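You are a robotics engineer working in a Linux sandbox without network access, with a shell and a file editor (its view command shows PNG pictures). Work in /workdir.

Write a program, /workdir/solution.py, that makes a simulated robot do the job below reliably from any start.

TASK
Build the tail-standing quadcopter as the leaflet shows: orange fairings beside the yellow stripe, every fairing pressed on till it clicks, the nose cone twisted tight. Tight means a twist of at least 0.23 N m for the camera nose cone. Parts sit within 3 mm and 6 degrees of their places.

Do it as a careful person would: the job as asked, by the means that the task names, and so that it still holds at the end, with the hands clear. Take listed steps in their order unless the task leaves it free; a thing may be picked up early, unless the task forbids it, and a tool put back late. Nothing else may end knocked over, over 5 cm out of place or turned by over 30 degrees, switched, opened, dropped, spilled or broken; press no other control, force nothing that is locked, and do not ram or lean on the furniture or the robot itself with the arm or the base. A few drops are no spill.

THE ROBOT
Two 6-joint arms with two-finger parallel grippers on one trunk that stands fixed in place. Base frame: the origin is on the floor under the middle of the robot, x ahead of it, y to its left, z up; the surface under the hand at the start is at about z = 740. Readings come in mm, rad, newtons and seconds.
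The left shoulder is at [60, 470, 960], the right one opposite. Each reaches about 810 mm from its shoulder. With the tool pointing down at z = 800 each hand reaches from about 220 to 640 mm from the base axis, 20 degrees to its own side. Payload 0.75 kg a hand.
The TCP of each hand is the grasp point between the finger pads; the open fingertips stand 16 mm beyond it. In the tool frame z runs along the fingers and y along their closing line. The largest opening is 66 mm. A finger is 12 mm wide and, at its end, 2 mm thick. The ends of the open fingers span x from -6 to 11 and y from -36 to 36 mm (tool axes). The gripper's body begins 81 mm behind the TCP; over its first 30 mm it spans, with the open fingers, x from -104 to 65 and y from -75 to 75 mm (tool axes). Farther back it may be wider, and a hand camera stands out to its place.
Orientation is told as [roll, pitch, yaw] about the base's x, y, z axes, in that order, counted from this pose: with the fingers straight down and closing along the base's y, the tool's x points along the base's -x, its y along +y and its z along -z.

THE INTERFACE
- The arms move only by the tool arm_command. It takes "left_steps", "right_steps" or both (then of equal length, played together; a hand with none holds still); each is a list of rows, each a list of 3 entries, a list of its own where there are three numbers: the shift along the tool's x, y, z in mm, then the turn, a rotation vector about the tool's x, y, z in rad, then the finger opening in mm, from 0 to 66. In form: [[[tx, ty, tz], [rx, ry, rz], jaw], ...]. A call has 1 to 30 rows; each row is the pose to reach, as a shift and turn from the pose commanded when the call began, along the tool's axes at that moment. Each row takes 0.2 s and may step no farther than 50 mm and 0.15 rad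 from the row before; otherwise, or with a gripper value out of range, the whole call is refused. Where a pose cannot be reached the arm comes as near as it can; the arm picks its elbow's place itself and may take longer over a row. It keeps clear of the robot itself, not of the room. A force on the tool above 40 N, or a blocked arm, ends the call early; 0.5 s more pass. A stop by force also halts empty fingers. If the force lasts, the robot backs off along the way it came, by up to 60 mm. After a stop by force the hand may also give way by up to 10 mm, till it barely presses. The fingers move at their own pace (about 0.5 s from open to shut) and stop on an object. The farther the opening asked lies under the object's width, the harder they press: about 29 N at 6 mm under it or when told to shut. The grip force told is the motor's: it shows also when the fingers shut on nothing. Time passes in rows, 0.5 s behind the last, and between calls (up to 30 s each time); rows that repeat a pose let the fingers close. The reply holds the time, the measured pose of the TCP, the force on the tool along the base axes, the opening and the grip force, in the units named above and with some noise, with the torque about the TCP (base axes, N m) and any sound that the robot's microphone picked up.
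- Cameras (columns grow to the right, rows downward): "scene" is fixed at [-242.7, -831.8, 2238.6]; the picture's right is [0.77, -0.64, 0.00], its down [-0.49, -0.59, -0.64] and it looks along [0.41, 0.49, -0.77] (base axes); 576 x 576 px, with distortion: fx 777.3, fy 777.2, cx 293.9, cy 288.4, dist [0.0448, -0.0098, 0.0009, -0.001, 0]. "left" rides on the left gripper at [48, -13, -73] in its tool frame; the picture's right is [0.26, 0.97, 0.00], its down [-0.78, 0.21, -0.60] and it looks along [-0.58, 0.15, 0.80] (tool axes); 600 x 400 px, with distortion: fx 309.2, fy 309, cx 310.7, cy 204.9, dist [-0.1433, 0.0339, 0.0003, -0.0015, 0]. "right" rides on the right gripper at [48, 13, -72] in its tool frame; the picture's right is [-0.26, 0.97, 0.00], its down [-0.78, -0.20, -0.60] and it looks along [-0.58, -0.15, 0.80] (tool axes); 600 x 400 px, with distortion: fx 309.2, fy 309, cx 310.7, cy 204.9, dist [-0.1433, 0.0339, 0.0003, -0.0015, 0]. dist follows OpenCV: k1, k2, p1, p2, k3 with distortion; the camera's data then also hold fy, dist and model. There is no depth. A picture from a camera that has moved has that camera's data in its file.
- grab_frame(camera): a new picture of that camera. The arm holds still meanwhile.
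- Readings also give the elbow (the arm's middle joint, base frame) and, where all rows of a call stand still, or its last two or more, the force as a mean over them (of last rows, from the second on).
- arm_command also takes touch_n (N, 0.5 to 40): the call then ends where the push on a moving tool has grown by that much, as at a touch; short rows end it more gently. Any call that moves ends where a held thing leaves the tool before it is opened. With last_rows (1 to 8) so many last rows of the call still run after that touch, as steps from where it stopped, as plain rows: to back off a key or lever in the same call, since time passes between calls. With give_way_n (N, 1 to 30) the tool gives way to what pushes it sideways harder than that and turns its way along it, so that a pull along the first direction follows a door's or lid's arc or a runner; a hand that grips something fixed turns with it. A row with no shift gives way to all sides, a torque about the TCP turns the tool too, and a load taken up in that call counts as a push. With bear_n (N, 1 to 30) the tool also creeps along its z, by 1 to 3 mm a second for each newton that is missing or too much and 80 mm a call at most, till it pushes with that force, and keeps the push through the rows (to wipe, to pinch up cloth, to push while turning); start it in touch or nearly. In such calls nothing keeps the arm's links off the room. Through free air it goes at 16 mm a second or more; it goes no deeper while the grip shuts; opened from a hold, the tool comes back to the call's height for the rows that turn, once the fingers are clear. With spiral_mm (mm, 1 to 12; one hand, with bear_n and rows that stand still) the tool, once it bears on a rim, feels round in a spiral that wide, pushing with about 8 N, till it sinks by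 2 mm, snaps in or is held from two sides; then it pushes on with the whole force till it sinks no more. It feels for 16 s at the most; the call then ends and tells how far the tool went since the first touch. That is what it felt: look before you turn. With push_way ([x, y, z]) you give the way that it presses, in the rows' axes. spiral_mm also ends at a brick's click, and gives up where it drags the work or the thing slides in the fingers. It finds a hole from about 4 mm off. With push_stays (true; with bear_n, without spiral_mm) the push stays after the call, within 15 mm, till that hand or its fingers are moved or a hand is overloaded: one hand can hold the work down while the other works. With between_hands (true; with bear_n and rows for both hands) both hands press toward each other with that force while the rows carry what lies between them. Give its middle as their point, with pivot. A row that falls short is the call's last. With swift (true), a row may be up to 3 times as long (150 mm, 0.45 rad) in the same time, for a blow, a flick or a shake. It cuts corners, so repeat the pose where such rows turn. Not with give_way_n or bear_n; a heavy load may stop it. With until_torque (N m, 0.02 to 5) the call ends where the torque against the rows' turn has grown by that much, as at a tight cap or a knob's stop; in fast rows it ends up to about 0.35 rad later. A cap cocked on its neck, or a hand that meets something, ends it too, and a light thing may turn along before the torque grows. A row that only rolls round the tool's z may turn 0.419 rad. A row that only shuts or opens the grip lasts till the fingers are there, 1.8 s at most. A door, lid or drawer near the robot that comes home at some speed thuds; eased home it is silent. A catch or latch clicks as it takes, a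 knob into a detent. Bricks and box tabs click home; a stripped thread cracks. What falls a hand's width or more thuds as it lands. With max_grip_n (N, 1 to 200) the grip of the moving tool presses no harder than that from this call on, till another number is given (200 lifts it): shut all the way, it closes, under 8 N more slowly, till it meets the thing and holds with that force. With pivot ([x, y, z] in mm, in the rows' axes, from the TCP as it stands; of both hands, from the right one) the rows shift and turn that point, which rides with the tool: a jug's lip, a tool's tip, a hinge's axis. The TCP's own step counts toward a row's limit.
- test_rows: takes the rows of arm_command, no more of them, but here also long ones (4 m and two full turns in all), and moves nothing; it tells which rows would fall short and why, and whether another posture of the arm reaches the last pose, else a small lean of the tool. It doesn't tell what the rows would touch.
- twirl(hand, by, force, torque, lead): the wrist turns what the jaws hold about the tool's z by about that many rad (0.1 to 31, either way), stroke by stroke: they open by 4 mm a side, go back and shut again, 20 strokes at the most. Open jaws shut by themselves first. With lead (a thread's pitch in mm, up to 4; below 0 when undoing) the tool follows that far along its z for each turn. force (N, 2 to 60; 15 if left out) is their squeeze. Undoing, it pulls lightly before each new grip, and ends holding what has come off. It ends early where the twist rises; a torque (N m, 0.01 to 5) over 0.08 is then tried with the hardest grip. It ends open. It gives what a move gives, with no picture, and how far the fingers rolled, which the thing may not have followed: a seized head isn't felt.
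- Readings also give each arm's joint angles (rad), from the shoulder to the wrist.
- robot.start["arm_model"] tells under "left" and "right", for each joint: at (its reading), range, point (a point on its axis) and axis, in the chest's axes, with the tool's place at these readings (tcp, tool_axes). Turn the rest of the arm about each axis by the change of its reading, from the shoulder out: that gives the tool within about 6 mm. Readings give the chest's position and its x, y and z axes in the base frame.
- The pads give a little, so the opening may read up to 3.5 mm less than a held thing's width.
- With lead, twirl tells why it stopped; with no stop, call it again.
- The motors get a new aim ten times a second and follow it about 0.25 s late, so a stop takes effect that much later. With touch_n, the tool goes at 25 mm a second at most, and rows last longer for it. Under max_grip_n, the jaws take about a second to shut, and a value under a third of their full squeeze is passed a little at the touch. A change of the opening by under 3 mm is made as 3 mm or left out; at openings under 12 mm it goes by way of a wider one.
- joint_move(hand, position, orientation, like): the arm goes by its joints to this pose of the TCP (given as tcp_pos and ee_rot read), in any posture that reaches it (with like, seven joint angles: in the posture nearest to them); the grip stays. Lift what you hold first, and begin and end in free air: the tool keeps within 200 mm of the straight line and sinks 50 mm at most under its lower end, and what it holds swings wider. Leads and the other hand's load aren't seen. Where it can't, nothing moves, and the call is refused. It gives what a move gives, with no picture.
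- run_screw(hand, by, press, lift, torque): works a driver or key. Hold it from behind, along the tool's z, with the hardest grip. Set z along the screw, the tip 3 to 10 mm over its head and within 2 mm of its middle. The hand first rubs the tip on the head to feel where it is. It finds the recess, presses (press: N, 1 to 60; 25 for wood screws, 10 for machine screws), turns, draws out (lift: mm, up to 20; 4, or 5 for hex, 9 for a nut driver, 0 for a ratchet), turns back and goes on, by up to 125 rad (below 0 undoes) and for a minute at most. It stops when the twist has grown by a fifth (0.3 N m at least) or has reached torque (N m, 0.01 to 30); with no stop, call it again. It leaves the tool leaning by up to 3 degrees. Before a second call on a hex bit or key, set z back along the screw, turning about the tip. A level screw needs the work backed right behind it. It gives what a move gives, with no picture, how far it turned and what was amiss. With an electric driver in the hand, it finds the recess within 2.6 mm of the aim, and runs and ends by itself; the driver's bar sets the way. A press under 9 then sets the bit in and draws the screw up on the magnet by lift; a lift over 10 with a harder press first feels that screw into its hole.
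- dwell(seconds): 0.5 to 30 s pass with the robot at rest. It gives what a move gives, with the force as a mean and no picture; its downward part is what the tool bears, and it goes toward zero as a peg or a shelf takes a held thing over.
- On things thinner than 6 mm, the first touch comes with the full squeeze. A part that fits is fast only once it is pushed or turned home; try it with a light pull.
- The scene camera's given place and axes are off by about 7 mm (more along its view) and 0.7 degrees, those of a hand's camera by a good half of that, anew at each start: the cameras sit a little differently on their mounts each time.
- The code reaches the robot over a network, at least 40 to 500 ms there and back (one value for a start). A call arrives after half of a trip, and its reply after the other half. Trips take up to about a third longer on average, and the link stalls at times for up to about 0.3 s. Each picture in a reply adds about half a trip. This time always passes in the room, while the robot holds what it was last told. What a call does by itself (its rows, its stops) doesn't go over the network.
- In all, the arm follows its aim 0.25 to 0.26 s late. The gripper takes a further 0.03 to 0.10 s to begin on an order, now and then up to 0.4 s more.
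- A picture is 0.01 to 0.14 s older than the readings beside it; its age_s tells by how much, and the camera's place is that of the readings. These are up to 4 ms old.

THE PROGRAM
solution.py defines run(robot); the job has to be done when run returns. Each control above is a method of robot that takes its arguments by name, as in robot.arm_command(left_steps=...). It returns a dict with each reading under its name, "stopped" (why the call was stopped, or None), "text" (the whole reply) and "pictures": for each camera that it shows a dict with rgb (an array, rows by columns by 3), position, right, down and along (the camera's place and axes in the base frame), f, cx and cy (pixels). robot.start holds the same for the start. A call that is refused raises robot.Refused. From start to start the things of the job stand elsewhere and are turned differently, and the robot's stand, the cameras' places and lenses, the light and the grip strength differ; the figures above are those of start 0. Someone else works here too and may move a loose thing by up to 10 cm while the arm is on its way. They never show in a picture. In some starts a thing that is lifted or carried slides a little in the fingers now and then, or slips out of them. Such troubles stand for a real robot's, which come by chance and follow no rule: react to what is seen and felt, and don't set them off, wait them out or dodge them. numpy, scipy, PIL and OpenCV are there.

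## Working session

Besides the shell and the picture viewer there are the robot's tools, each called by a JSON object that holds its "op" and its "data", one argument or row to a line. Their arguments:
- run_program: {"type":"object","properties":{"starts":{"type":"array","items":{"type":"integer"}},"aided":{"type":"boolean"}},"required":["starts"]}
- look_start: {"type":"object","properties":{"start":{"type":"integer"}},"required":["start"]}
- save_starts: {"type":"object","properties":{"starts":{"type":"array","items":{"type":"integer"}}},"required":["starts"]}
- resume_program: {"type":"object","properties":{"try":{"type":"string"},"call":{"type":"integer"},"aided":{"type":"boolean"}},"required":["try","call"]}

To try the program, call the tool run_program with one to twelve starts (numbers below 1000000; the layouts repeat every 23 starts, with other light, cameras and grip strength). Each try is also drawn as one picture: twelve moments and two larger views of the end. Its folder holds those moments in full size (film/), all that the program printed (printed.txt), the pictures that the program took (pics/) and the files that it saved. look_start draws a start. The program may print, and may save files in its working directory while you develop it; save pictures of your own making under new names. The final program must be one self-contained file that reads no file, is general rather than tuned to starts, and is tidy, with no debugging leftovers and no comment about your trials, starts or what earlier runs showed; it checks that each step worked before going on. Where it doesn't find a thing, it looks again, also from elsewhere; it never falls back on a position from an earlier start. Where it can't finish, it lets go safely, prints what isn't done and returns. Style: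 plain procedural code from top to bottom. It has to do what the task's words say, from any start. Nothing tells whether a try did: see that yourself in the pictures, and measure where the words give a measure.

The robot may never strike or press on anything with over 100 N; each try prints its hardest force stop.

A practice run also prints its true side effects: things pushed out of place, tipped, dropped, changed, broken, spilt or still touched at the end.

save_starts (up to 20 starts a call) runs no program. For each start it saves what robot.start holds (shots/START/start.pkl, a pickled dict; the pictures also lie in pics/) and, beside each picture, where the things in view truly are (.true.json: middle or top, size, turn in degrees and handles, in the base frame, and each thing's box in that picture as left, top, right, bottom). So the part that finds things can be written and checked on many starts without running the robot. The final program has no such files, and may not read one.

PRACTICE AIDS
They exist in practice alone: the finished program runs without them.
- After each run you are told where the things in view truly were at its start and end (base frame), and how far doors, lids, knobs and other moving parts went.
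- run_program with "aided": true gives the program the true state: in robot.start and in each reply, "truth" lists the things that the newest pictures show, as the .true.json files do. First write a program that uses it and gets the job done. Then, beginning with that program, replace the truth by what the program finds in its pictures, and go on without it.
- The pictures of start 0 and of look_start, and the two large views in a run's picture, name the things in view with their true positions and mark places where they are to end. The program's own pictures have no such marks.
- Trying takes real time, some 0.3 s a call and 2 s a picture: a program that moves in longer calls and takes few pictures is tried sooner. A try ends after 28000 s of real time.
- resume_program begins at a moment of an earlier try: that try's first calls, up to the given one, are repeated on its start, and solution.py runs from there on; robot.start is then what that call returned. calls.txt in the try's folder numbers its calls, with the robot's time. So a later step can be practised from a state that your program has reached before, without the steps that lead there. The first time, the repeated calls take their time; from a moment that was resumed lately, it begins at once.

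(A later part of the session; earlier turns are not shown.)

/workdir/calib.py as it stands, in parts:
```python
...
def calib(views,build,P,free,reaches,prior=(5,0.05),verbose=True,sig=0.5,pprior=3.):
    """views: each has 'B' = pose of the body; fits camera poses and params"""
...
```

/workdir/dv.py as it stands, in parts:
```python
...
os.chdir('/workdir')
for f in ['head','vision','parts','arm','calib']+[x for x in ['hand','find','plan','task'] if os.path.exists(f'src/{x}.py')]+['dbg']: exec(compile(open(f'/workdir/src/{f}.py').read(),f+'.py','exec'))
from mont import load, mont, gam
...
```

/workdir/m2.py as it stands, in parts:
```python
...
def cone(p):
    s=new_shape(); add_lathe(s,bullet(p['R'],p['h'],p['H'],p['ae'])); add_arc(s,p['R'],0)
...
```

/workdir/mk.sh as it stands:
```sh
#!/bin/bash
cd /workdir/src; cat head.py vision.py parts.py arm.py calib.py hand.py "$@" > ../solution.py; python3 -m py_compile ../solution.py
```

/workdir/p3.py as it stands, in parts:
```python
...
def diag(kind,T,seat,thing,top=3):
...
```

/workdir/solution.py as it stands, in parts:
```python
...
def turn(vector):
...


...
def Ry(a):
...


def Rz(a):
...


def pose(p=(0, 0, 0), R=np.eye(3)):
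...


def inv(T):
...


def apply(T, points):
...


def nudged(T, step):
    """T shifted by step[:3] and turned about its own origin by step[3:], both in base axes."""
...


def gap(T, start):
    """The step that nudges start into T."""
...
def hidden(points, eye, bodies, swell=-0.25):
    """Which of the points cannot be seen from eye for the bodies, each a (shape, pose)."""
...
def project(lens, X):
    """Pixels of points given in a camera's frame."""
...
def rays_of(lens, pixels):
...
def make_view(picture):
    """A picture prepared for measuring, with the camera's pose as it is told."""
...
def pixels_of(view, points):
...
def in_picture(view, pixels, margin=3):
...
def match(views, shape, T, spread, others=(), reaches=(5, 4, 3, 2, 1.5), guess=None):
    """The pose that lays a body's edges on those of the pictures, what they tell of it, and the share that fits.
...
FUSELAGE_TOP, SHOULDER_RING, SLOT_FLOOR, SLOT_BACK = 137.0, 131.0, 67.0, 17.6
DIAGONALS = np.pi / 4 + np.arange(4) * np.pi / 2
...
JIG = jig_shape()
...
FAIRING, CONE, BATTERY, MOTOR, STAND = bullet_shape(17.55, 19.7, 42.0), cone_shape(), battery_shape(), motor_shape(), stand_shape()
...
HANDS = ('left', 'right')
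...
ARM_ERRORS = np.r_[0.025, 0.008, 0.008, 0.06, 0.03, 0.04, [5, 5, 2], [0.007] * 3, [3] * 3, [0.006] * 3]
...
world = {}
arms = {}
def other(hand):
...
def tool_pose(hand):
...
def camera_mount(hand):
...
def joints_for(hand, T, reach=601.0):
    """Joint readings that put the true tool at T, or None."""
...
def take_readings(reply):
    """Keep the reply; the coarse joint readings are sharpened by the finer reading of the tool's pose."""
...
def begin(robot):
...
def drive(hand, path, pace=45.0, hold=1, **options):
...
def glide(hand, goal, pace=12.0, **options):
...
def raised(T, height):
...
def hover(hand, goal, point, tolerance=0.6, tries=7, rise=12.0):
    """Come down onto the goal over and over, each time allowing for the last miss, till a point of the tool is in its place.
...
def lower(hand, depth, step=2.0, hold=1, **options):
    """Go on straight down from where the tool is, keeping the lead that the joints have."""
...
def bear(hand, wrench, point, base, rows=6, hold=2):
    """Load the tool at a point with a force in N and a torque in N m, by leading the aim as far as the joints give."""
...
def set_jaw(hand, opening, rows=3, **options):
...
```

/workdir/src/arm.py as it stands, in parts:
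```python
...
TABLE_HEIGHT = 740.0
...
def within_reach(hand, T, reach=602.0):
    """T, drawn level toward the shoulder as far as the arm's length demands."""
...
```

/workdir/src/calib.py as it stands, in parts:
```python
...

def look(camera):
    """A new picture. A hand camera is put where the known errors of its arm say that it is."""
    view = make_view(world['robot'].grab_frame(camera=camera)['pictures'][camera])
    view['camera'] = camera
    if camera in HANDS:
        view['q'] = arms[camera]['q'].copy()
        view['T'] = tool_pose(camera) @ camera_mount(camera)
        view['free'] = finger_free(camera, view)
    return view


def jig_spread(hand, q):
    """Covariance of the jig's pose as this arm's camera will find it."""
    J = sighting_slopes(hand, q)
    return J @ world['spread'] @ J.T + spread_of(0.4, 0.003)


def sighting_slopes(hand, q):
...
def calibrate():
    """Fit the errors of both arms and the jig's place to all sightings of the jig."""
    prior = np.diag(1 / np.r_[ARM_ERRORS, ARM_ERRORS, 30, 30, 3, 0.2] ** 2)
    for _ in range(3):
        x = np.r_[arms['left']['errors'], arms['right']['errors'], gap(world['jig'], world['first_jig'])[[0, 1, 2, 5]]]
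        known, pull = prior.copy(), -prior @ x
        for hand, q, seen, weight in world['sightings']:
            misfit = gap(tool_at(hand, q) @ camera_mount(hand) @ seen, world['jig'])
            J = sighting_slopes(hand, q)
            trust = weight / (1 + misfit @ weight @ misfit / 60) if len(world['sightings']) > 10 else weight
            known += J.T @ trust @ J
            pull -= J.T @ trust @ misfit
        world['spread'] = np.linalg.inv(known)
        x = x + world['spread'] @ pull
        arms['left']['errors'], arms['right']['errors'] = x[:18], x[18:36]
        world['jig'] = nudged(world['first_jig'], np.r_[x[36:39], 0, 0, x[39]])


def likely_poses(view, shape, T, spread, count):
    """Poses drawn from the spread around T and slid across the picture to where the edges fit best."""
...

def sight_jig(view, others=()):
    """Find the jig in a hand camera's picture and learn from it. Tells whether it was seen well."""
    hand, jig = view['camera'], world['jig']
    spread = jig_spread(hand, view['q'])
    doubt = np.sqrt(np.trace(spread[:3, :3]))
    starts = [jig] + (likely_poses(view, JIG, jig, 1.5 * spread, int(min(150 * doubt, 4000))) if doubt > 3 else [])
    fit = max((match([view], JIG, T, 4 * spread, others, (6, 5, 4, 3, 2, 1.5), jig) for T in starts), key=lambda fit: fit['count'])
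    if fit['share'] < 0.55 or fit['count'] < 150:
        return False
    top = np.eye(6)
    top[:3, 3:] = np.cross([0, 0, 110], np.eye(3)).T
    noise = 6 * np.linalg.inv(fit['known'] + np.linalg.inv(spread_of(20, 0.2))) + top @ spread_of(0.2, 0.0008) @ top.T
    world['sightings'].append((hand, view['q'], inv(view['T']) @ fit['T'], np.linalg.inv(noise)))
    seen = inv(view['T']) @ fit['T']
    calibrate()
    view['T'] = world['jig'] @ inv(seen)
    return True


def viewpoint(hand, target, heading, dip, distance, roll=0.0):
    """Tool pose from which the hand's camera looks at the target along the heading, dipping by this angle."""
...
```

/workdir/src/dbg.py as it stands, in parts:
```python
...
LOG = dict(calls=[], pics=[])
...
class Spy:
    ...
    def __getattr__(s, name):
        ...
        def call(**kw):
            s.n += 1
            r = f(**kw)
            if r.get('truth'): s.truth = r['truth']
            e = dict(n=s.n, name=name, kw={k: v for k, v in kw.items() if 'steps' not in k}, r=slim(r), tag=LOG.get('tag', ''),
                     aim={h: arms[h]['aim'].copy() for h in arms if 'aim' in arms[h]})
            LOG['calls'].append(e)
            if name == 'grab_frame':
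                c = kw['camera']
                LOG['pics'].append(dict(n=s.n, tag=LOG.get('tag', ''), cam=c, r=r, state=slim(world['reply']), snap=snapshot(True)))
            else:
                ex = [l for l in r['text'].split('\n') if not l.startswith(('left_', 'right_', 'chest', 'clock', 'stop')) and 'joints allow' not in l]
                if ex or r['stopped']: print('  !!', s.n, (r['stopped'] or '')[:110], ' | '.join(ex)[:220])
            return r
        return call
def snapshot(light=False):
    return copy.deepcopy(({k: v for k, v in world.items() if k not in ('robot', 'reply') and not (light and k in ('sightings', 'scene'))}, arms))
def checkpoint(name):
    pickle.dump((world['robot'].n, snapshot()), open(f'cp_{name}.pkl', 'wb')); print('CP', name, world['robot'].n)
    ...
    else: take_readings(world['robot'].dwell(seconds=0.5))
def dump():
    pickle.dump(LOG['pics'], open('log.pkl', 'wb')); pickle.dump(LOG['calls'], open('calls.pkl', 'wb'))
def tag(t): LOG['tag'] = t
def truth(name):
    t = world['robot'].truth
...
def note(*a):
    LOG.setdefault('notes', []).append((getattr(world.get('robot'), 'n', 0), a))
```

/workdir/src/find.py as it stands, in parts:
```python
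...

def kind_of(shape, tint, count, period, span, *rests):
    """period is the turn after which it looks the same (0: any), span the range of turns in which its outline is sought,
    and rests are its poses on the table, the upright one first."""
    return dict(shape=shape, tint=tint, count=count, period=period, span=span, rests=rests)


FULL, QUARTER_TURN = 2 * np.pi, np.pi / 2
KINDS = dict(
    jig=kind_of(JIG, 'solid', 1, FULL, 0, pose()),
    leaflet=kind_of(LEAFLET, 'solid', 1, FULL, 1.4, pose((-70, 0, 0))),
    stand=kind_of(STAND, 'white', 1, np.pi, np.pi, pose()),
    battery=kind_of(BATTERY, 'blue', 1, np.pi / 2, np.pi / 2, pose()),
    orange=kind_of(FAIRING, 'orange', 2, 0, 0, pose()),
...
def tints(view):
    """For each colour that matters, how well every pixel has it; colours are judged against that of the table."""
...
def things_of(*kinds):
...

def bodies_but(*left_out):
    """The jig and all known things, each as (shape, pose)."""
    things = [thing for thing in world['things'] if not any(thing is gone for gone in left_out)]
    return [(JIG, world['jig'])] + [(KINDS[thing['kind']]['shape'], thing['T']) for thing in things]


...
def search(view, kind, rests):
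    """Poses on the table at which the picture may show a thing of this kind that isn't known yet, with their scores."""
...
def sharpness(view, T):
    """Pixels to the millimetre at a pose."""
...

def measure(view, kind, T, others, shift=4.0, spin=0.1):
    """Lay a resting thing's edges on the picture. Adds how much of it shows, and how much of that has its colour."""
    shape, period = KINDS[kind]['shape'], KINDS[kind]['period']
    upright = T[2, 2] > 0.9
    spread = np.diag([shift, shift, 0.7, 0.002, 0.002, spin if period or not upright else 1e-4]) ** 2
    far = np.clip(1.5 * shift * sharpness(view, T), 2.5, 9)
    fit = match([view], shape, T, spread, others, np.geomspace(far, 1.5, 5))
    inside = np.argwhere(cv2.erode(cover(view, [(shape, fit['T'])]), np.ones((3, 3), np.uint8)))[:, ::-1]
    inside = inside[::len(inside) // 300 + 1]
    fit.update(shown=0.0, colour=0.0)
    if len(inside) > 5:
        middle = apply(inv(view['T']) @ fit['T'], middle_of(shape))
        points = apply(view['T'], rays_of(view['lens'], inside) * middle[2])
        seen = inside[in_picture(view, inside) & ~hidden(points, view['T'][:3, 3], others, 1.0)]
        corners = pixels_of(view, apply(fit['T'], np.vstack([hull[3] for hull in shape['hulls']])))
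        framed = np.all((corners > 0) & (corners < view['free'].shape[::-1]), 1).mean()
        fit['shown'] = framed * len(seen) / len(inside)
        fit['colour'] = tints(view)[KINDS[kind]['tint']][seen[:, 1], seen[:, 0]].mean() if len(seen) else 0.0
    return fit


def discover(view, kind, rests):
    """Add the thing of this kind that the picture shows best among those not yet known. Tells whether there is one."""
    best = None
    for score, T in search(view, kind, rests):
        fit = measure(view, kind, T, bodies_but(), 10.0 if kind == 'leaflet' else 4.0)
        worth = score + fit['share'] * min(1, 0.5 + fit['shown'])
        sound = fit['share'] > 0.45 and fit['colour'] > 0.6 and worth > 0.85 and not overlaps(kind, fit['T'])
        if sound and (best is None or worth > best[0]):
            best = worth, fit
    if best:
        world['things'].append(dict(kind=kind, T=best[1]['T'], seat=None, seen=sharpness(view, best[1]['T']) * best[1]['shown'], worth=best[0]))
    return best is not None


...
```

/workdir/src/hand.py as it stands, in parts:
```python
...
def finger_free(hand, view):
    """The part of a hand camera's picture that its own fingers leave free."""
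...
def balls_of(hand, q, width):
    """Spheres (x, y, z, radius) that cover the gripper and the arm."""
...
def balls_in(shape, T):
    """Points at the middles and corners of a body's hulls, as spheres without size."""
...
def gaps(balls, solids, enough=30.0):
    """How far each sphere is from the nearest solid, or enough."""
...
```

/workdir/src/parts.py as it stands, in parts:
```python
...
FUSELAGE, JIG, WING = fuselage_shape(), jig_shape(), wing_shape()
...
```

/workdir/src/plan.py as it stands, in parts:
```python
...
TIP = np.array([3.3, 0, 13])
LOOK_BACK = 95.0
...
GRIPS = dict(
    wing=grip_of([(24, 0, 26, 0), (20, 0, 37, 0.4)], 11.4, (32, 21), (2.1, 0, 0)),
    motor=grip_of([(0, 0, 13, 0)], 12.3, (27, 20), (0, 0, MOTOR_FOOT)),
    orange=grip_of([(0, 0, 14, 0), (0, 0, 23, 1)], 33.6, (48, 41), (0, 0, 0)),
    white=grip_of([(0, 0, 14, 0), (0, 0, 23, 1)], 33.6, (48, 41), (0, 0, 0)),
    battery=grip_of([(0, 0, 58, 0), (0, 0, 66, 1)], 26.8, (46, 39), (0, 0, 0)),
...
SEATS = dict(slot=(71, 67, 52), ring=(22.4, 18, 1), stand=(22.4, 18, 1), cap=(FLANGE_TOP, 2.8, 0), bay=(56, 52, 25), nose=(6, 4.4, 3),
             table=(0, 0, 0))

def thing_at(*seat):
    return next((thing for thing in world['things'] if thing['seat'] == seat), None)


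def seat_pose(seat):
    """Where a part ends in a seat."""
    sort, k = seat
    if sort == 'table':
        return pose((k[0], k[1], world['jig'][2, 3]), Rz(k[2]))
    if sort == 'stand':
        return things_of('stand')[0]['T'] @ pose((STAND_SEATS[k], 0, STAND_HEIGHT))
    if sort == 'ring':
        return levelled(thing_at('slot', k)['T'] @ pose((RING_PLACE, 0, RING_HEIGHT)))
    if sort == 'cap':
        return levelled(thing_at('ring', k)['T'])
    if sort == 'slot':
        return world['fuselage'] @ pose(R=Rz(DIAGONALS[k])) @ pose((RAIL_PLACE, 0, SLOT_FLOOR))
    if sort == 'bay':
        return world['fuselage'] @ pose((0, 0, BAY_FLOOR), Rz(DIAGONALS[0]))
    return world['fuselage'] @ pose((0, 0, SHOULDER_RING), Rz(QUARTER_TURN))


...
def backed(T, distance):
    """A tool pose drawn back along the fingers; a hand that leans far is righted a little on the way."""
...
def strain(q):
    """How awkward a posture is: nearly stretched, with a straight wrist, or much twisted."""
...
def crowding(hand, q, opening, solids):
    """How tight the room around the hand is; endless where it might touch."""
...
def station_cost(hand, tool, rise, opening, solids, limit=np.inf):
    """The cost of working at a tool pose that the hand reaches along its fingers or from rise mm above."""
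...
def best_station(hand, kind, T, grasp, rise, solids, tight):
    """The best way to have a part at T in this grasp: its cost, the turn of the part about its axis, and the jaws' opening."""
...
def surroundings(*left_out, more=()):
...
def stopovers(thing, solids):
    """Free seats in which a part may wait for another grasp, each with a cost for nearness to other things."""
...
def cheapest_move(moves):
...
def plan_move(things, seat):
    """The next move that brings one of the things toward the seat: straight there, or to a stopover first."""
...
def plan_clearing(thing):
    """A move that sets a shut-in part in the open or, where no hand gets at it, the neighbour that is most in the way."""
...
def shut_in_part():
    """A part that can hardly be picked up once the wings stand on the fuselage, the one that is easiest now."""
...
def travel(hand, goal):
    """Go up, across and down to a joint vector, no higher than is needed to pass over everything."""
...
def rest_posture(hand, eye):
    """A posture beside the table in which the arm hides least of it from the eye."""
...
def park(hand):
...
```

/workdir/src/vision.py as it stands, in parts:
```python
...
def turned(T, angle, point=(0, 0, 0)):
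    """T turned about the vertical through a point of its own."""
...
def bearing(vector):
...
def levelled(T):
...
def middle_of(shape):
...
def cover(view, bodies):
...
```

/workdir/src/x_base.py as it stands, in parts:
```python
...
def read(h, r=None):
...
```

```bash
cd /workdir
python3 - <<'E'
s=open('/workdir/src/calib.py').read()
a=s.index('def look('); b=s.index('def jig_spread')
s=s[:a]+'''def look(camera):
    """A new picture, with the camera put where all that has been learned says that it is."""
    view = make_view(world['robot'].grab_frame(camera=camera)['pictures'][camera])
    view['camera'] = camera
    if camera in HANDS:
        view['q'] = arms[camera]['q'].copy()
        view['T'] = tool_pose(camera) @ camera_mount(camera)
        view['free'] = finger_free(camera, view)
    else:
        view['T'][:3, 3] += world['jig'][:3, 3] - world['first_jig'][:3, 3]
    for hand in HANDS:
        if arms[hand]['held']:
            arms[hand]['held']['T'] = tool_pose(hand) @ arms[hand]['held']['grip']
    return view


'''+s[b:]
s=s.replace('''    prior = np.diag(1 / np.r_[ARM_ERRORS, ARM_ERRORS, 30, 30, 3, 0.2] ** 2)
''','''    prior = np.diag(1 / np.r_[ARM_ERRORS, ARM_ERRORS, 30, 30, 3, 0.2] ** 2)
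    before = world['jig']
''')
s=s.replace('''        world['jig'] = nudged(world['first_jig'], np.r_[x[36:39], 0, 0, x[39]])
''','''        world['jig'] = nudged(world['first_jig'], np.r_[x[36:39], 0, 0, x[39]])
    for thing in world['things']:
        thing['T'] = pose((world['jig'] - before)[:3, 3]) @ thing['T']
''')
s=s.replace("def sight_jig(view, others=()):","def sight_jig(view):").replace("4 * spread, others, (6","4 * spread, (), (6")
s=s.replace('''    world['sightings'].append((hand, view['q'], inv(view['T']) @ fit['T'], np.linalg.inv(noise)))
    seen = inv(view['T']) @ fit['T']
''','''    seen = inv(view['T']) @ fit['T']
    world['sightings'].append((hand, view['q'], seen, np.linalg.inv(noise)))
''').replace("    if fit['share'] < 0.55","    note('jig', hand, doubt, fit['share'], fit['count'])\n    if fit['share'] < 0.55")
open('/workdir/src/calib.py','w').write(s)

s=open('/workdir/src/find.py').read()
s=s.replace('''def measure(view, kind, T, others, shift=4.0, spin=0.1):
    """Lay a resting thing's edges on the picture. Adds how much of it shows, and how much of that has its colour."""
    shape, period = KINDS[kind]['shape'], KINDS[kind]['period']
    upright = T[2, 2] > 0.9
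    spread = np.diag([shift, shift, 0.7, 0.002, 0.002, spin if period or not upright else 1e-4]) ** 2
    far = np.clip(1.5 * shift * sharpness(view, T), 2.5, 9)
    fit = match([view], shape, T, spread, others, np.geomspace(far, 1.5, 5))
    inside = np.argwhere(cv2.erode(cover(view, [(shape, fit['T'])]), np.ones((3, 3), np.uint8)))[:, ::-1]
    inside = inside[::len(inside) // 300 + 1]
    fit.update(shown=0.0, colour=0.0)
    if len(inside) > 5:
        middle = apply(inv(view['T']) @ fit['T'], middle_of(shape))
        points = apply(view['T'], rays_of(view['lens'], inside) * middle[2])
        seen = inside[in_picture(view, inside) & ~hidden(points, view['T'][:3, 3], others, 1.0)]
        corners = pixels_of(view, apply(fit['T'], np.vstack([hull[3] for hull in shape['hulls']])))
        framed = np.all((corners > 0) & (corners < view['free'].shape[::-1]), 1).mean()
        fit['shown'] = framed * len(seen) / len(inside)
        fit['colour'] = tints(view)[KINDS[kind]['tint']][seen[:, 1], seen[:, 0]].mean() if len(seen) else 0.0
    return fit
''','''def showing(view, shape, T, others):
    """The pixels at which points spread through a body show, and what share of those points they are."""
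    points = apply(T, shape['stuffing'])
    X = apply(inv(view['T']), points)
    pixels = project(view['lens'], X)
    seen = np.flatnonzero((X[:, 2] > 0.6 * np.hypot(X[:, 0], X[:, 1])) & in_picture(view, pixels, 1))
    seen = seen[~hidden(points[seen], view['T'][:3, 3], others, 0.5)]
    return pixels[seen].round().astype(int), len(seen) / len(points)


def measure(view, kind, T, others, shift=4.0, spin=0.1, rise=0.7):
    """Lay a resting thing's edges on the picture. Adds how much of it shows, and how much of that has its colour."""
    shape = KINDS[kind]['shape']
    spread = np.diag([shift, shift, rise, 0.002, 0.002, spin if KINDS[kind]['period'] or T[2, 2] < 0.9 else 1e-4]) ** 2
    far = np.clip((1.5 * max(shift, rise) + 1) * sharpness(view, T), 2.5, 9)
    fit = match([view], shape, T, spread, others, np.geomspace(far, 1.5, 5))
    pixels, fit['shown'] = showing(view, shape, fit['T'], others)
    fit['colour'] = tints(view)[KINDS[kind]['tint']][pixels[:, 1], pixels[:, 0]].mean() if len(pixels) else 0.0
    return fit
''')
s=s.replace('''def kind_of(''','''def stuffing_of(shape):
    """Points spread evenly through the inside of a body."""
    corners = np.vstack([hull[3] for hull in shape['hulls']])
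    points = np.random.default_rng(0).uniform(corners.min(0), corners.max(0), (20000, 3))
    inside = [(points @ planes[:, :3].T + planes[:, 3]).max(1) < -1 for planes, _, _, _ in shape['hulls']]
    return points[np.any(inside, 0)][:200]


def kind_of(''').replace('''    return dict(shape=shape, tint''','''    shape['stuffing'] = stuffing_of(shape)
    return dict(shape=shape, tint''')
s=s.replace("""        world['things'].append(dict(kind=kind, T=best[1]['T'], seat=None, seen=sharpness(view, best[1]['T']) * best[1]['shown'], worth=best[0]))
""","""        add_thing(kind, best[1]['T'])
        note('found', view['camera'], kind, best[1]['T'][:3, 3], best[0])
""")
s=s.replace('''def bodies_but(''','''def thing_at(*seat):
    return next((thing for thing in world['things'] if thing['seat'] == seat), None)


def add_thing(kind, T, seat=None):
    """seat is None on the table; misses weighs the failed tries at the thing, and done tells that it is fitted for good."""
    world['things'].append(dict(kind=kind, T=T, seat=seat, misses=0.0, done=False))


def forget(*gone):
    world['things'] = [thing for thing in world['things'] if not any(thing is lost for lost in gone)]


def missing(kind):
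    return KINDS[kind]['count'] - len(things_of(kind))


def bodies_but(''')
open('/workdir/src/find.py','w').write(s)
s=open('/workdir/src/plan.py').read()
a=s.index('def thing_at'); b=s.index('def seat_pose'); s=s[:a]+s[b:]
open('/workdir/src/plan.py','w').write(s)
E
cat > src/watch.py <<'E'


# ---------------------------------------------------------------- keeping track of things

def flattened(thing):
    """A thing's pose, put back on the table's level."""
    T = thing['T']
    rest = max(KINDS[thing['kind']]['rests'], key=lambda rest: rest[2, :3] @ T[2, :3])
    level = levelled(T @ inv(rest))
    level[2, 3] = world['jig'][2, 3]
    return level @ rest


def motors_on_stand():
    return [thing for thing in things_of('motor') if thing['seat'] and thing['seat'][0] == 'stand']


def fits(fit):
    return fit['share'] > 0.4 and fit['colour'] > 0.55


def recheck(view, thing):
    """Measure a thing on the table anew if the picture shows enough of it, and forget it if it isn't there."""
    kind, others = thing['kind'], bodies_but(thing)
    shown = showing(view, KINDS[kind]['shape'], thing['T'], others)[1]
    if shown < (0.6 if kind == 'leaflet' else 0.3) or sharpness(view, thing['T']) < 0.3:
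        return
    fit = measure(view, kind, flattened(thing), others)
    note('recheck', kind, gap(fit['T'], thing['T'])[[0, 1, 2, 5]], fit['share'], fit['colour'], shown)
    if fits(fit):
        thing.update(T=fit['T'], view=view)
        for motor in motors_on_stand() if kind == 'stand' else ():
            motor['T'] = seat_pose(motor['seat'])
    elif shown > 0.6 or fit['colour'] < 0.3:
        forget(thing, *(motors_on_stand() if kind == 'stand' else ()))


def measure_seated(view, kind, seat, T, others):
    """The best fit of a part in a seat, at its place or as far above it as it may have stuck."""
    shift, spin = dict(slot=(0.5, 0.025), bay=(0.6, 0.02), nose=(0.8, 0.2), stand=(2.0, 0)).get(seat[0], (1.5, 0))
    best = measure(view, kind, T, others, shift, spin, 1.0)
    for height in np.arange(4, SEATS[seat[0]][0] + 2, 4) if best['share'] < 0.6 else ():
        fit = measure(view, kind, raised(seat_pose(seat), height), others, shift, spin, 2.0)
        if fit['share'] > best['share'] + 0.15 and fit['count'] > best['count']:
            best = fit
    note('seated', kind, seat, gap(best['T'], seat_pose(seat))[[0, 1, 2, 5]], best['share'], best['colour'], best['shown'])
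    return best


def remeasure(view, thing):
    """Measure a seated part anew. Tells whether it is there, or gives None if the picture can't tell."""
    others = bodies_but(thing)
    if showing(view, KINDS[thing['kind']]['shape'], thing['T'], others)[1] < (0.15 if thing['kind'] == 'motor' else 0.3):
        return None
    fit = measure_seated(view, thing['kind'], thing['seat'], thing['T'], others)
    if fits(fit):
        thing.update(T=fit['T'], view=view)
    return fits(fit)


def remeasure_fuselage(view):
    """The fuselage has a little play in the jig, so its place is taken anew from every close picture."""
    guess = nudged(world['fuselage'], 0.3 * gap(world['jig'] @ pose(R=Rz(world['stripe'])), world['fuselage']))
    top = np.eye(6)
    top[:3, 3:] = np.cross([0, 0, FUSELAGE_TOP], np.eye(3)).T
    spread = top @ np.diag([0.5, 0.5, 0.25, 0.001, 0.001, 0.01]) ** 2 @ top.T
    fit = match([view], FUSELAGE, guess, spread, bodies_but(), (4, 3, 2, 1.5))
    note('fuselage', apply(fit['T'], [0, 0, FUSELAGE_TOP]) - apply(world['jig'], [0, 0, FUSELAGE_TOP]), fit['share'], fit['count'])
    if fit['share'] > 0.5 and fit['count'] > 60:
        world['fuselage'] = fit['T']


def observe(view):
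    """Bring the list of things on the table up to date with a picture."""
    for thing in sorted(world['things'], key=lambda thing: -sharpness(view, thing['T'])):
        if thing['seat'] is None and (view['camera'] in HANDS or 'view' not in thing):
            recheck(view, thing)
    for kind in KINDS:
        while kind != 'jig' and missing(kind) and discover(view, kind, KINDS[kind]['rests']):
            pass
    for seat in [('stand', k) for k in range(4) if things_of('stand')] + [('ring', k) for k in range(4) if thing_at('slot', k)]:
        if missing('motor') and not thing_at(*seat) and sharpness(view, seat_pose(seat)) > 0.8:
            if showing(view, MOTOR, seat_pose(seat), bodies_but())[1] > 0.2:
                fit = measure_seated(view, 'motor', seat, seat_pose(seat), bodies_but())
                if fits(fit) and fit['share'] > 0.5:
                    add_thing('motor', fit['T'], seat)


def take_turn(hand):
    """Get the other arm out of the way."""
    return park(other(hand))


def outlooks(point, distance, hands, shape=None, T=None, others=()):
    """Postures from which a hand's camera sees a point, or the body around it: the easy and unhindered ones first."""
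    solids, found = surroundings(), []
    for hand in hands:
        outward = bearing(point - arms[hand]['shoulder'])
        for swing, dip in itertools.product((0, -0.45, 0.45, -0.9, 0.9), (1.05, 0.85, 0.65, 0.45)):
            tool = viewpoint(hand, point, outward + swing, dip, distance)
            q = joints_for(hand, tool, 598.0)
            if q is not None and tool[2, 3] > world['jig'][2, 3] + 90:
                points = point[None] if shape is None else apply(T, shape['stuffing'][::5])
                blocked = hidden(points, (tool @ camera_mount(hand))[:3, 3], bodies_but() if shape is None else others).mean()
                cost = strain(q) + 3 * crowding(hand, q, 66, solids) + 5 * blocked + (dip - 0.85) ** 2 + 0.3 * swing ** 2
                if cost < np.inf:
                    found.append((cost + 1.0 * (hand != hands[0]), hand, q))
    return [entry[1:] for entry in sorted(found, key=lambda entry: entry[0])]


def look_from(hand, q):
    """A picture from this posture with the fingers out of the way, or None."""
    if not arms[hand]['held']:
        arms[hand]['jaw'] = 66.0
    return look(hand) if take_turn(hand) and travel(hand, q) else None


def nearest_hands(point):
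    return sorted(HANDS, key=lambda hand: np.linalg.norm(point - arms[hand]['shoulder']))


def look_over(point, distance=330.0, choice=0):
    """Look at a place on the table with the nearer hand, and note what is there."""
    found = outlooks(np.array([point[0], point[1], world['jig'][2, 3] + 20]), distance, nearest_hands(np.r_[point[:2], 0]))
    view = look_from(*found[choice % len(found)]) if found else None
    if view:
        observe(view)


def seek(kinds, near):
    """Look for the missing things of these kinds, first near a place and then from ever more places."""
    places = [np.array((x, y)) for x in (350, 530, 700) for y in range(-450, 451, 180)]
    places.sort(key=lambda place: np.linalg.norm(place - near[:2]))
    tour = [(near, 250.0, 0), None, (near, 250.0, 5)] + [(place, 330.0, 0) for place in places] + [(place, 240.0, 6) for place in places]
    for stop in tour:
        if not any(missing(kind) for kind in kinds):
            return True
        if stop:
            look_over(*stop)
        elif park('left') and park('right'):
            observe(look('scene'))
    return not any(missing(kind) for kind in kinds)


def inspect(hand, thing, view=None):
    """Whether a seated part is there, judged from this picture or, if that leaves doubt, from better places."""
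    if view and remeasure(view, thing):
        return True
    shape = KINDS[thing['kind']]['shape']
    middle = apply(thing['T'], middle_of(shape))
    for hand, q in outlooks(middle, 180.0, (hand, other(hand)), shape, thing['T'], bodies_but(thing))[:7:3]:
        view = look_from(hand, q)
        if view and remeasure(view, thing):
            return True
    return False


# ---------------------------------------------------------------- getting ready

def find_jig():
    """The jig as the scene camera shows it, with both arms out of the way."""
    for _ in range(3):
        view = look('scene')
        for score, T in search(view, 'jig', KINDS['jig']['rests'])[:2]:
            fit = max((measure(view, 'jig', T @ pose(R=Rz(yaw)), (), 5.0, 0.1) for yaw in np.arange(-3, 4) * np.pi / 14),
                      key=lambda fit: fit['count'])
            note('scene jig', fit['T'][:3, 3], bearing(fit['T'][:3, 0]), score, fit['share'])
            if score > 0.4 and fit['share'] > 0.35:
                world['first_jig'] = world['jig'] = pose([*fit['T'][:2, 3], TABLE_HEIGHT], levelled(fit['T'])[:3, :3])
                world['spread'] = np.diag(np.r_[ARM_ERRORS, ARM_ERRORS, 15, 15, 3, 0.06] ** 2)
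                observe(view)
                return True
    return False


def stripe_votes(view):
    """For each quarter turn of the fuselage, how well the picture shows the yellow stripe where it would then be."""
    votes = []
    for k in range(4):
        points = apply(world['jig'] @ pose(R=Rz(k * QUARTER_TURN)), [(-28.5, y, z) for y in (-3, 3) for z in range(76, 123, 5)])
        pixels = pixels_of(view, points)
        seen = pixels[in_picture(view, pixels) & ~hidden(points, view['T'][:3, 3], [(JIG, world['jig'])], 0.4)].round().astype(int)
        votes.append((2 * tints(view)['yellow'][seen[:, 1], seen[:, 0]] - 1).sum())
    return np.array(votes)


def learn_arm(hand):
    """Look at the jig from the postures that tell most about this arm's errors. Gives the votes for the stripe, or None."""
    tried, votes = [], []
    solids = surroundings()
    while len(votes) < 8 and len(tried) < 14:
        target = world['jig'][:3, 3] + [0, 0, 100]
        outward, best = bearing(target - arms[hand]['shoulder']), (-np.inf,)
        choices = ((-0.8, -0.4, 0, 0.4, 0.8), (0.45, 0.7, 0.95), (190, 240), (-1.2, -0.6, 0, 0.6, 1.2))
        for choice in itertools.product(*choices if votes else ((0, -0.3, 0.3), (0.7, 0.9), (240, 290), (0,))):
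            tool = viewpoint(hand, target, outward + choice[0], *choice[1:])
            q = joints_for(hand, tool, 595.0)
            if q is not None and choice not in tried and q[4] > 0.25 and tool[2, 3] > target[2] + 75:
                gain = np.linalg.slogdet(jig_spread(hand, q))[1] if votes else 0
                if gain > best[0] and gaps(balls_of(hand, q, 66), solids).min() > 25:
                    best = gain, choice, q
        if len(best) == 1:
            break
        tried.append(best[1])
        view = look_from(hand, best[2])
        if view and sight_jig(view):
            votes.append(stripe_votes(view))
    return np.sum(votes, 0) if len(votes) >= 5 else None


def get_ready(robot):
    """Find the jig, learn both arms' errors on it, and find the parts. Tells whether the work can begin."""
    begin(robot)
    for hand in HANDS:
        arms[hand]['rest'] = rest_posture(hand, np.array(robot.start['pictures']['scene']['position']))
        drive(hand, [arms[hand]['q'] - [0, 0.15, 0, 0, 0, 0], arms[hand]['rest']])
    if not find_jig():
        return False
    votes = np.zeros(4)
    for hand in HANDS[::-1]:
        seen = learn_arm(hand)
        if seen is None:
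            return False
        votes += seen
        side = np.sign(arms[hand]['shoulder'][1])
        for x, y in ((600, 130), (430, 200), (560, 350)):
            look_over((x, side * y))
    note('stripe', votes)
    world['stripe'] = votes.argmax() * QUARTER_TURN
    world['fuselage'] = world['jig'] @ pose(R=Rz(world['stripe']))
    for kind in list(KINDS)[1:]:
        seek([kind], (things_of('stand')[0]['T'] if kind == 'motor' and things_of('stand') else world['jig'])[:3, 3])
    return True
E
cat > src/task.py <<'E'


# ---------------------------------------------------------------- taking and fitting one part

def holding(hand):
    held = arms[hand]['held']
    return bool(held) and abs(arms[hand]['width'] - GRIPS[held['kind']]['width']) < 4


def regard_held(hand):
    """Measure how the held part sits in the fingers. Gives the picture."""
    view, thing, tool = look(hand), arms[hand]['held'], tool_pose(hand)
    shape, grip = KINDS[thing['kind']]['shape'], thing['grip']
    local = dict(view, T=inv(tool) @ view['T'])
    others = [(body, inv(tool) @ T) for body, T in bodies_but(thing)]
    lever = np.eye(6)
    lever[:3, 3:] = np.cross(TIP - grip[:3, 3], np.eye(3)).T
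    spread = lever @ np.diag([1.5, 0.6, 1.5, 0.015, 0.05, 0.015]) ** 2 @ lever.T
    best = match([local], shape, grip, spread, others, (9, 7, 5, 4, 3, 2, 1.5))
    if best['share'] < 0.8 * thing.get('clear', 0.7):
        for drop, tilt in itertools.product((-3, 0, 3, 6, 10), (0, -0.15, 0.15, -0.3, 0.3)):
            start = pose(TIP - drop * tool[2, :3], Ry(tilt)) @ pose(-TIP) @ grip
            fit = match([local], shape, start, spread, others, (8, 5, 3, 2, 1.5))
            if fit['count'] > 1.1 * best['count'] and fit['share'] > best['share']:
                best = fit
    note('held', thing['kind'], gap(inv(grip) @ best['T'], pose()), best['share'], best['count'])
    if best['share'] > 0.3:
        thing.update(grip=best['T'], T=tool @ best['T'], clear=best['share'])
    return view


def let_go(hand, opening, seat):
    """Open the fingers and draw them back."""
    thing = arms[hand]['held']
    thing.update(T=tool_pose(hand) @ thing['grip'], seat=seat)
    arms[hand]['held'] = None
    set_jaw(hand, opening)
    withdraw(hand)


def withdraw(hand):
    start = tool_pose(hand)
    for _ in range(2):
        if glide(hand, backed(start, LOOK_BACK), 15.0):
            break


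def give_up_lost(hand):
    """The part has left the fingers: get clear and look for it."""
    thing, place = arms[hand]['held'], tool_pose(hand)[:3, 3]
    note('LOST', thing['kind'], place)
    let_go(hand, GRIPS[thing['kind']]['openings'][0], None)
    forget(thing)
    observe(look(hand))
    seek([thing['kind']], place)


def sighted(hand, thing):
    """Take a picture of the thing that the hand is about to grip. Tells whether it is still there."""
    view = look(hand)
    if thing['seat'] is None or thing['seat'][0] == 'stand':
        observe(view)
    if not any(thing is known for known in world['things']):
        return False
    if thing['kind'] == 'cone' and thing['seat'] is None:
        face_cone(view, thing)
    if thing['seat'] and remeasure(view, thing) is False:
        forget(thing)
        return False
    return thing.get('view') is view


def face_cone(view, cone):
    """Only its lens tells how the cone is turned, so all turns are tried."""
    others = bodies_but(cone)
    trials = [measure(view, 'cone', turned(cone['T'], angle), others, 0.5, 0.15) for angle in np.arange(20) * np.pi / 10]
    cone['T'] = max(trials, key=lambda fit: fit['count'])['T']


def pick(move):
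    """Come up to a part, looking at it twice on the way, grip it and lift it clear. Tells whether it is held."""
    hand, thing, (spin, opening) = move['hand'], move['thing'], move['pick']
    kind, seat, planned = thing['kind'], thing['seat'] or ('table',), thing['T']
    grasp = pose(R=Rz(spin)) @ move['grasp']
    q = joints_for(hand, backed(levelled(planned) @ grasp, LOOK_BACK), 603.0)
    arms[hand]['jaw'] = 66.0
    if not (take_turn(hand) and travel(hand, q)):
        return False
    for distance in (40, 0):
        if not sighted(hand, thing):
            return False
        goal = levelled(thing['T']) @ grasp
        moved = gap(thing['T'], planned)
        if np.linalg.norm(moved[:3]) > 25 or abs(moved[5]) > 0.35 or station_cost(hand, goal, 10, opening, surroundings(thing)) == np.inf:
            note('replan', kind, moved)
            return False
        arms[hand]['jaw'] = opening
        if not glide(hand, raised(backed(goal, distance), 0 if distance else 5)):
            withdraw(hand)
            return False
    if not hover(hand, goal, TIP, 1.1, 4, 5.0):
        withdraw(hand)
        return False
    before = tool_pose(hand)
    set_jaw(hand, 0)
    grip = inv(before) @ thing['T']
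    if kind in ('wing', 'battery'):
        grip = pose(TIP, turn(np.cross(grip[:3, 1] * np.sign(grip[1, 1]), [0, 1, 0])) if abs(grip[1, 1]) > 0.7
                    else turn(np.cross(grip[:3, 0] * np.sign(grip[1, 0]), [0, 1, 0]))) @ pose(-TIP) @ grip
    grip[1, 3] -= apply(grip, (move['grasp'] @ np.r_[TIP, 1])[:3])[1]
    thing.update(grip=grip, seat=('hand', hand), clear=0.7)
    arms[hand]['held'] = thing
    note('gripped', kind, hand, arms[hand]['width'], world['reply'][hand + '_grasp_force'])
    if holding(hand):
        glide(hand, raised(tool_pose(hand), SEATS[seat[0]][0] + 16), 5.0)
    return holding(hand)


def tool_for(hand, target):
    """The tool pose that puts the held part at a pose."""
    return target @ inv(arms[hand]['held']['grip'])


def foot_height(hand, seat):
    """How far the held part is above its place in the seat."""
    thing = arms[hand]['held']
    foot = GRIPS[thing['kind']]['foot']
    return apply(tool_pose(hand) @ thing['grip'], foot)[2] - apply(seat_pose(seat), foot)[2]


def regard_seat(hand, seat):
    """Measure the held part and, in the same picture, what it is to go into."""
    view = regard_held(hand)
    if seat[0] in ('slot', 'bay', 'nose'):
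        remeasure_fuselage(view)
    elif seat[0] in ('ring', 'cap'):
        remeasure(view, thing_at('slot' if seat[0] == 'ring' else 'ring', seat[1]))
    else:
        observe(view)


def enter(hand, seat, spin):
    """Bring the held part's foot into the mouth of a seat, feeling around if it lands on the rim. Tells whether it is in."""
    thing = arms[hand]['held']
    rim, inside, _ = SEATS[seat[0]]
    foot = GRIPS[thing['kind']]['foot']
    for k in range(14):
        aside = 0.45 * np.sqrt(max(k - 1, 0)) * np.array([np.cos(2.4 * k), np.sin(2.4 * k), 0])
        goal = tool_for(hand, pose(aside + [0, 0, rim + 3]) @ seat_pose(seat) @ pose(R=Rz(spin)))
        if not (glide(hand, raised(goal, 9)) and hover(hand, goal, apply(thing['grip'], foot), 0.55, 7)
                and lower(hand, foot_height(hand, seat) - inside + 4)):
            if not holding(hand):
                return False
            glide(hand, raised(tool_pose(hand), 8))
        regard_seat(hand, seat)
        miss = apply(tool_pose(hand) @ thing['grip'], foot) - apply(seat_pose(seat), foot)
        note('probe', seat, k, miss, world['reply'][hand + '_wrist_force'])
        if miss[2] < inside and np.hypot(*miss[:2]) < 3:
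            return True
    return False


def lead_down(hand, seat, opening):
    """Lead the part on down as far as the fingers have room."""
    solids, start, depth = surroundings(arms[hand]['held']), tool_pose(hand), 0
    while depth < foot_height(hand, seat) + 1:
        q = joints_for(hand, raised(start, -depth - 2), 604.0)
        if q is None or crowding(hand, q, opening, solids) > 2.2:
            break
        depth += 2
    if depth:
        lower(hand, depth)


def press(hand):
    """Push the held fairing down, ever harder, till it is heard to snap on."""
    base, point = arms[hand]['aim'].copy(), arms[hand]['held']['grip'][:3, 3]
    for force in (8, 14, 19, 24, 28, 32):
        ran = bear(hand, force, point, base)
        snapped = 'snap' in world['heard'] or 'click' in world['heard']
        note('press', force, world['heard'][:30], world['reply'][hand + '_wrist_force'])
        if snapped or not ran:
            break
    if ran:
        bear(hand, 0, point, base)
    return snapped


def place(move):
    """Carry the held part to the seat of a move, fit it and check it. Tells whether it is in the seat."""
    hand, thing, seat, (spin, opening) = move['hand'], move['thing'], move['seat'], move['place']
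    rim, _, free = SEATS[seat[0]]
    over = tool_for(hand, raised(seat_pose(seat) @ pose(R=Rz(spin)), rim + 12))
    q = joints_for(hand, within_reach(hand, backed(over, 45)), 603.0)
    if q is None or not travel(hand, q) or not holding(hand):
        return False
    regard_seat(hand, seat)
    if seat[0] == 'table':
        goal = tool_for(hand, seat_pose(seat) @ pose(R=Rz(spin)))
        if gaps(balls_in(KINDS[thing['kind']]['shape'], seat_pose(seat)), surroundings(thing)).min() < 10:
            return False
        if not (glide(hand, raised(goal, 15)) and glide(hand, raised(goal, 4), 3.0) and lower(hand, foot_height(hand, seat) + 2)):
            return False
        let_go(hand, opening, None)
        observe(look(hand))
        return True
    world['snapped'] = False
    if not enter(hand, seat, spin):
        return False
    lead_down(hand, seat, opening)
    snapped = seat[0] != 'cap' or press(hand)
    note('release', seat, foot_height(hand, seat))
    let_go(hand, opening, seat)
    thing['T'] = raised(seat_pose(seat) @ pose(R=Rz(spin)), 3 * (seat[0] == 'nose'))
    if not inspect(hand, thing, look(hand)):
        forget(thing)
    thing['done'] = snapped and (thing['T'] - seat_pose(seat))[2, 3] < (4.5 if seat[0] == 'nose' else 2)
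    return True


def carry_out(move):
    """Make one move. Whatever goes wrong, the hand ends empty and the list of things is up to date."""
    hand, thing = move['hand'], move['thing']
    note('MOVE', thing['kind'], hand, move['seat'], move['cost'], np.degrees(np.arccos(-move['grasp'][2, 2])))
    if not (pick(move) and place(move)):
        thing['misses'] += 0.5
    for _ in range(3):
        if holding(hand):
            set_aside(hand)
    if arms[hand]['held']:
        give_up_lost(hand)


def set_aside(hand):
    """Put the held part in the nearest free place."""
    thing = arms[hand]['held']
    glide(hand, raised(tool_pose(hand), 20), 5.0)
    solids, moves = surroundings(thing), []
    for stop, nearness in stopovers(thing, solids):
        rim, _, free = SEATS[stop[0]]
        cost, spin, opening = best_station(hand, thing['kind'], seat_pose(stop), inv(thing['grip']), rim - free + 10, solids, 0.3)
        if cost < np.inf:
            cost += nearness + np.linalg.norm((seat_pose(stop) - tool_pose(hand))[:3, 3]) / 300
            moves.append(dict(cost=cost, hand=hand, thing=thing, seat=stop, place=(spin, opening)))
    return bool(moves) and place(cheapest_move(moves))


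def fill(kind, seat):
    """Get a part of this kind fitted in the seat, by as many moves as it takes."""
    for _ in range(10):
        occupant = thing_at(*seat)
        if occupant and occupant['done']:
            return True
        spare = [thing for thing in things_of(kind) if thing['seat'] not in world['filled'] and not thing['done']]
        spare = [thing for thing in things_of(kind) if thing['seat'] not in world['filled']]
        if not spare:
            if not seek([kind], world['jig'][:3, 3]) and not things_of(kind):
                return False
            continue
        move = plan_move([occupant] if occupant else spare, seat) or plan_clearing(spare[0])
        if move is None:
            return False
        carry_out(move)
    return bool(thing_at(*seat)) and thing_at(*seat)['done']


# ---------------------------------------------------------------- the job

def make_room():
    """Before anything is built, set the parts in the open that the quadcopter would shut in."""
    for _ in range(8):
        thing = shut_in_part()
        move = thing and plan_clearing(thing)
        if not move:
            return
        carry_out(move)


def steps():
    """The leaflet's steps as (kind, seat); within each step the seats far from the robot come first."""
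    far_first = sorted(range(4), key=lambda k: -seat_pose(('slot', k))[:2, 3] @ [1, 0.1])
    return ([('wing', ('slot', k)) for k in far_first] + [('motor', ('ring', k)) for k in far_first]
            + [('orange' if np.cos(DIAGONALS[k]) < 0 else 'white', ('cap', k)) for k in far_first]
            + [('battery', ('bay', 0)), ('cone', ('nose', 0))])
E
cat > src/e21.py <<'E'
@guarded
def run(robot):
    print('ready', get_ready(Spy(robot))); world['filled'] = []
    print([(t['kind'][0], *t['T'][:2, 3].round().astype(int).tolist()) for t in world['things']])
    take_readings(world['robot'].dwell(seconds=0.5)); checkpoint('ready')
E
python3 - <<'E'
s=open('/workdir/src/dbg.py').read()
s=s.replace("def snapshot(light=False):\n    return copy.deepcopy(({k: v for k, v in world.items() if k not in ('robot', 'reply') and not (light and k in ('sightings', 'scene'))}, arms))",
"""def snapshot(light=False):
    memo = {id(t['view']): 0 for t in world.get('things', []) + [a['held'] for a in arms.values() if a['held']] if 'view' in t}
    return copy.deepcopy(({k: v for k, v in world.items() if k not in ('robot', 'reply') and not (light and k in ('sightings', 'scene'))}, arms), memo)""")
s=s.replace("def dump():\n","def dump():\n    open('notes.txt', 'w').write(''.join('%d %s\\n' % (n, ' '.join(fmt(x) for x in a)) for n, a in LOG.get('notes', [])))\n")
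s=s.replace("    LOG.setdefault('notes', []).append((getattr(world.get('robot'), 'n', 0), a))\n","    LOG.setdefault('notes', []).append((getattr(world.get('robot'), 'n', 0), copy.deepcopy(a)))\n")
s+='''def fmt(x):
    if isinstance(x, (float, np.floating)): return '%.2f' % x
    if isinstance(x, (np.ndarray, list)): return '[' + ' '.join(('%.1f' if abs(v) > 0.25 else '%.2f') % v for v in x) + ']'
    if isinstance(x, tuple): return '(' + ','.join(fmt(v) for v in x) + ')'
    return str(x)
'''
s=s.replace("if ex or r['stopped']: print('  !!', s.n, (r['stopped'] or '')[:110], ' | '.join(ex)[:220])","if ex or r['stopped']: note('!!', (r['stopped'] or '')[:110], ' | '.join(ex)[:220])")
open('/workdir/src/dbg.py','w').write(s)
s=open('/workdir/dv.py').read().replace("['hand','find','plan','task']","['hand','find','plan','watch','task']"); open('/workdir/dv.py','w').write(s)
E
sed -i 's/calib.py hand.py/calib.py hand.py find.py plan.py watch.py task.py/' mk.sh && ./mk.sh dbg.py e21.py && python3 -m pyflakes solution.py 2>&1 | head; wc -l solution.py
```

```text
python3.13: No module named pyflakes
1999 solution.py
```

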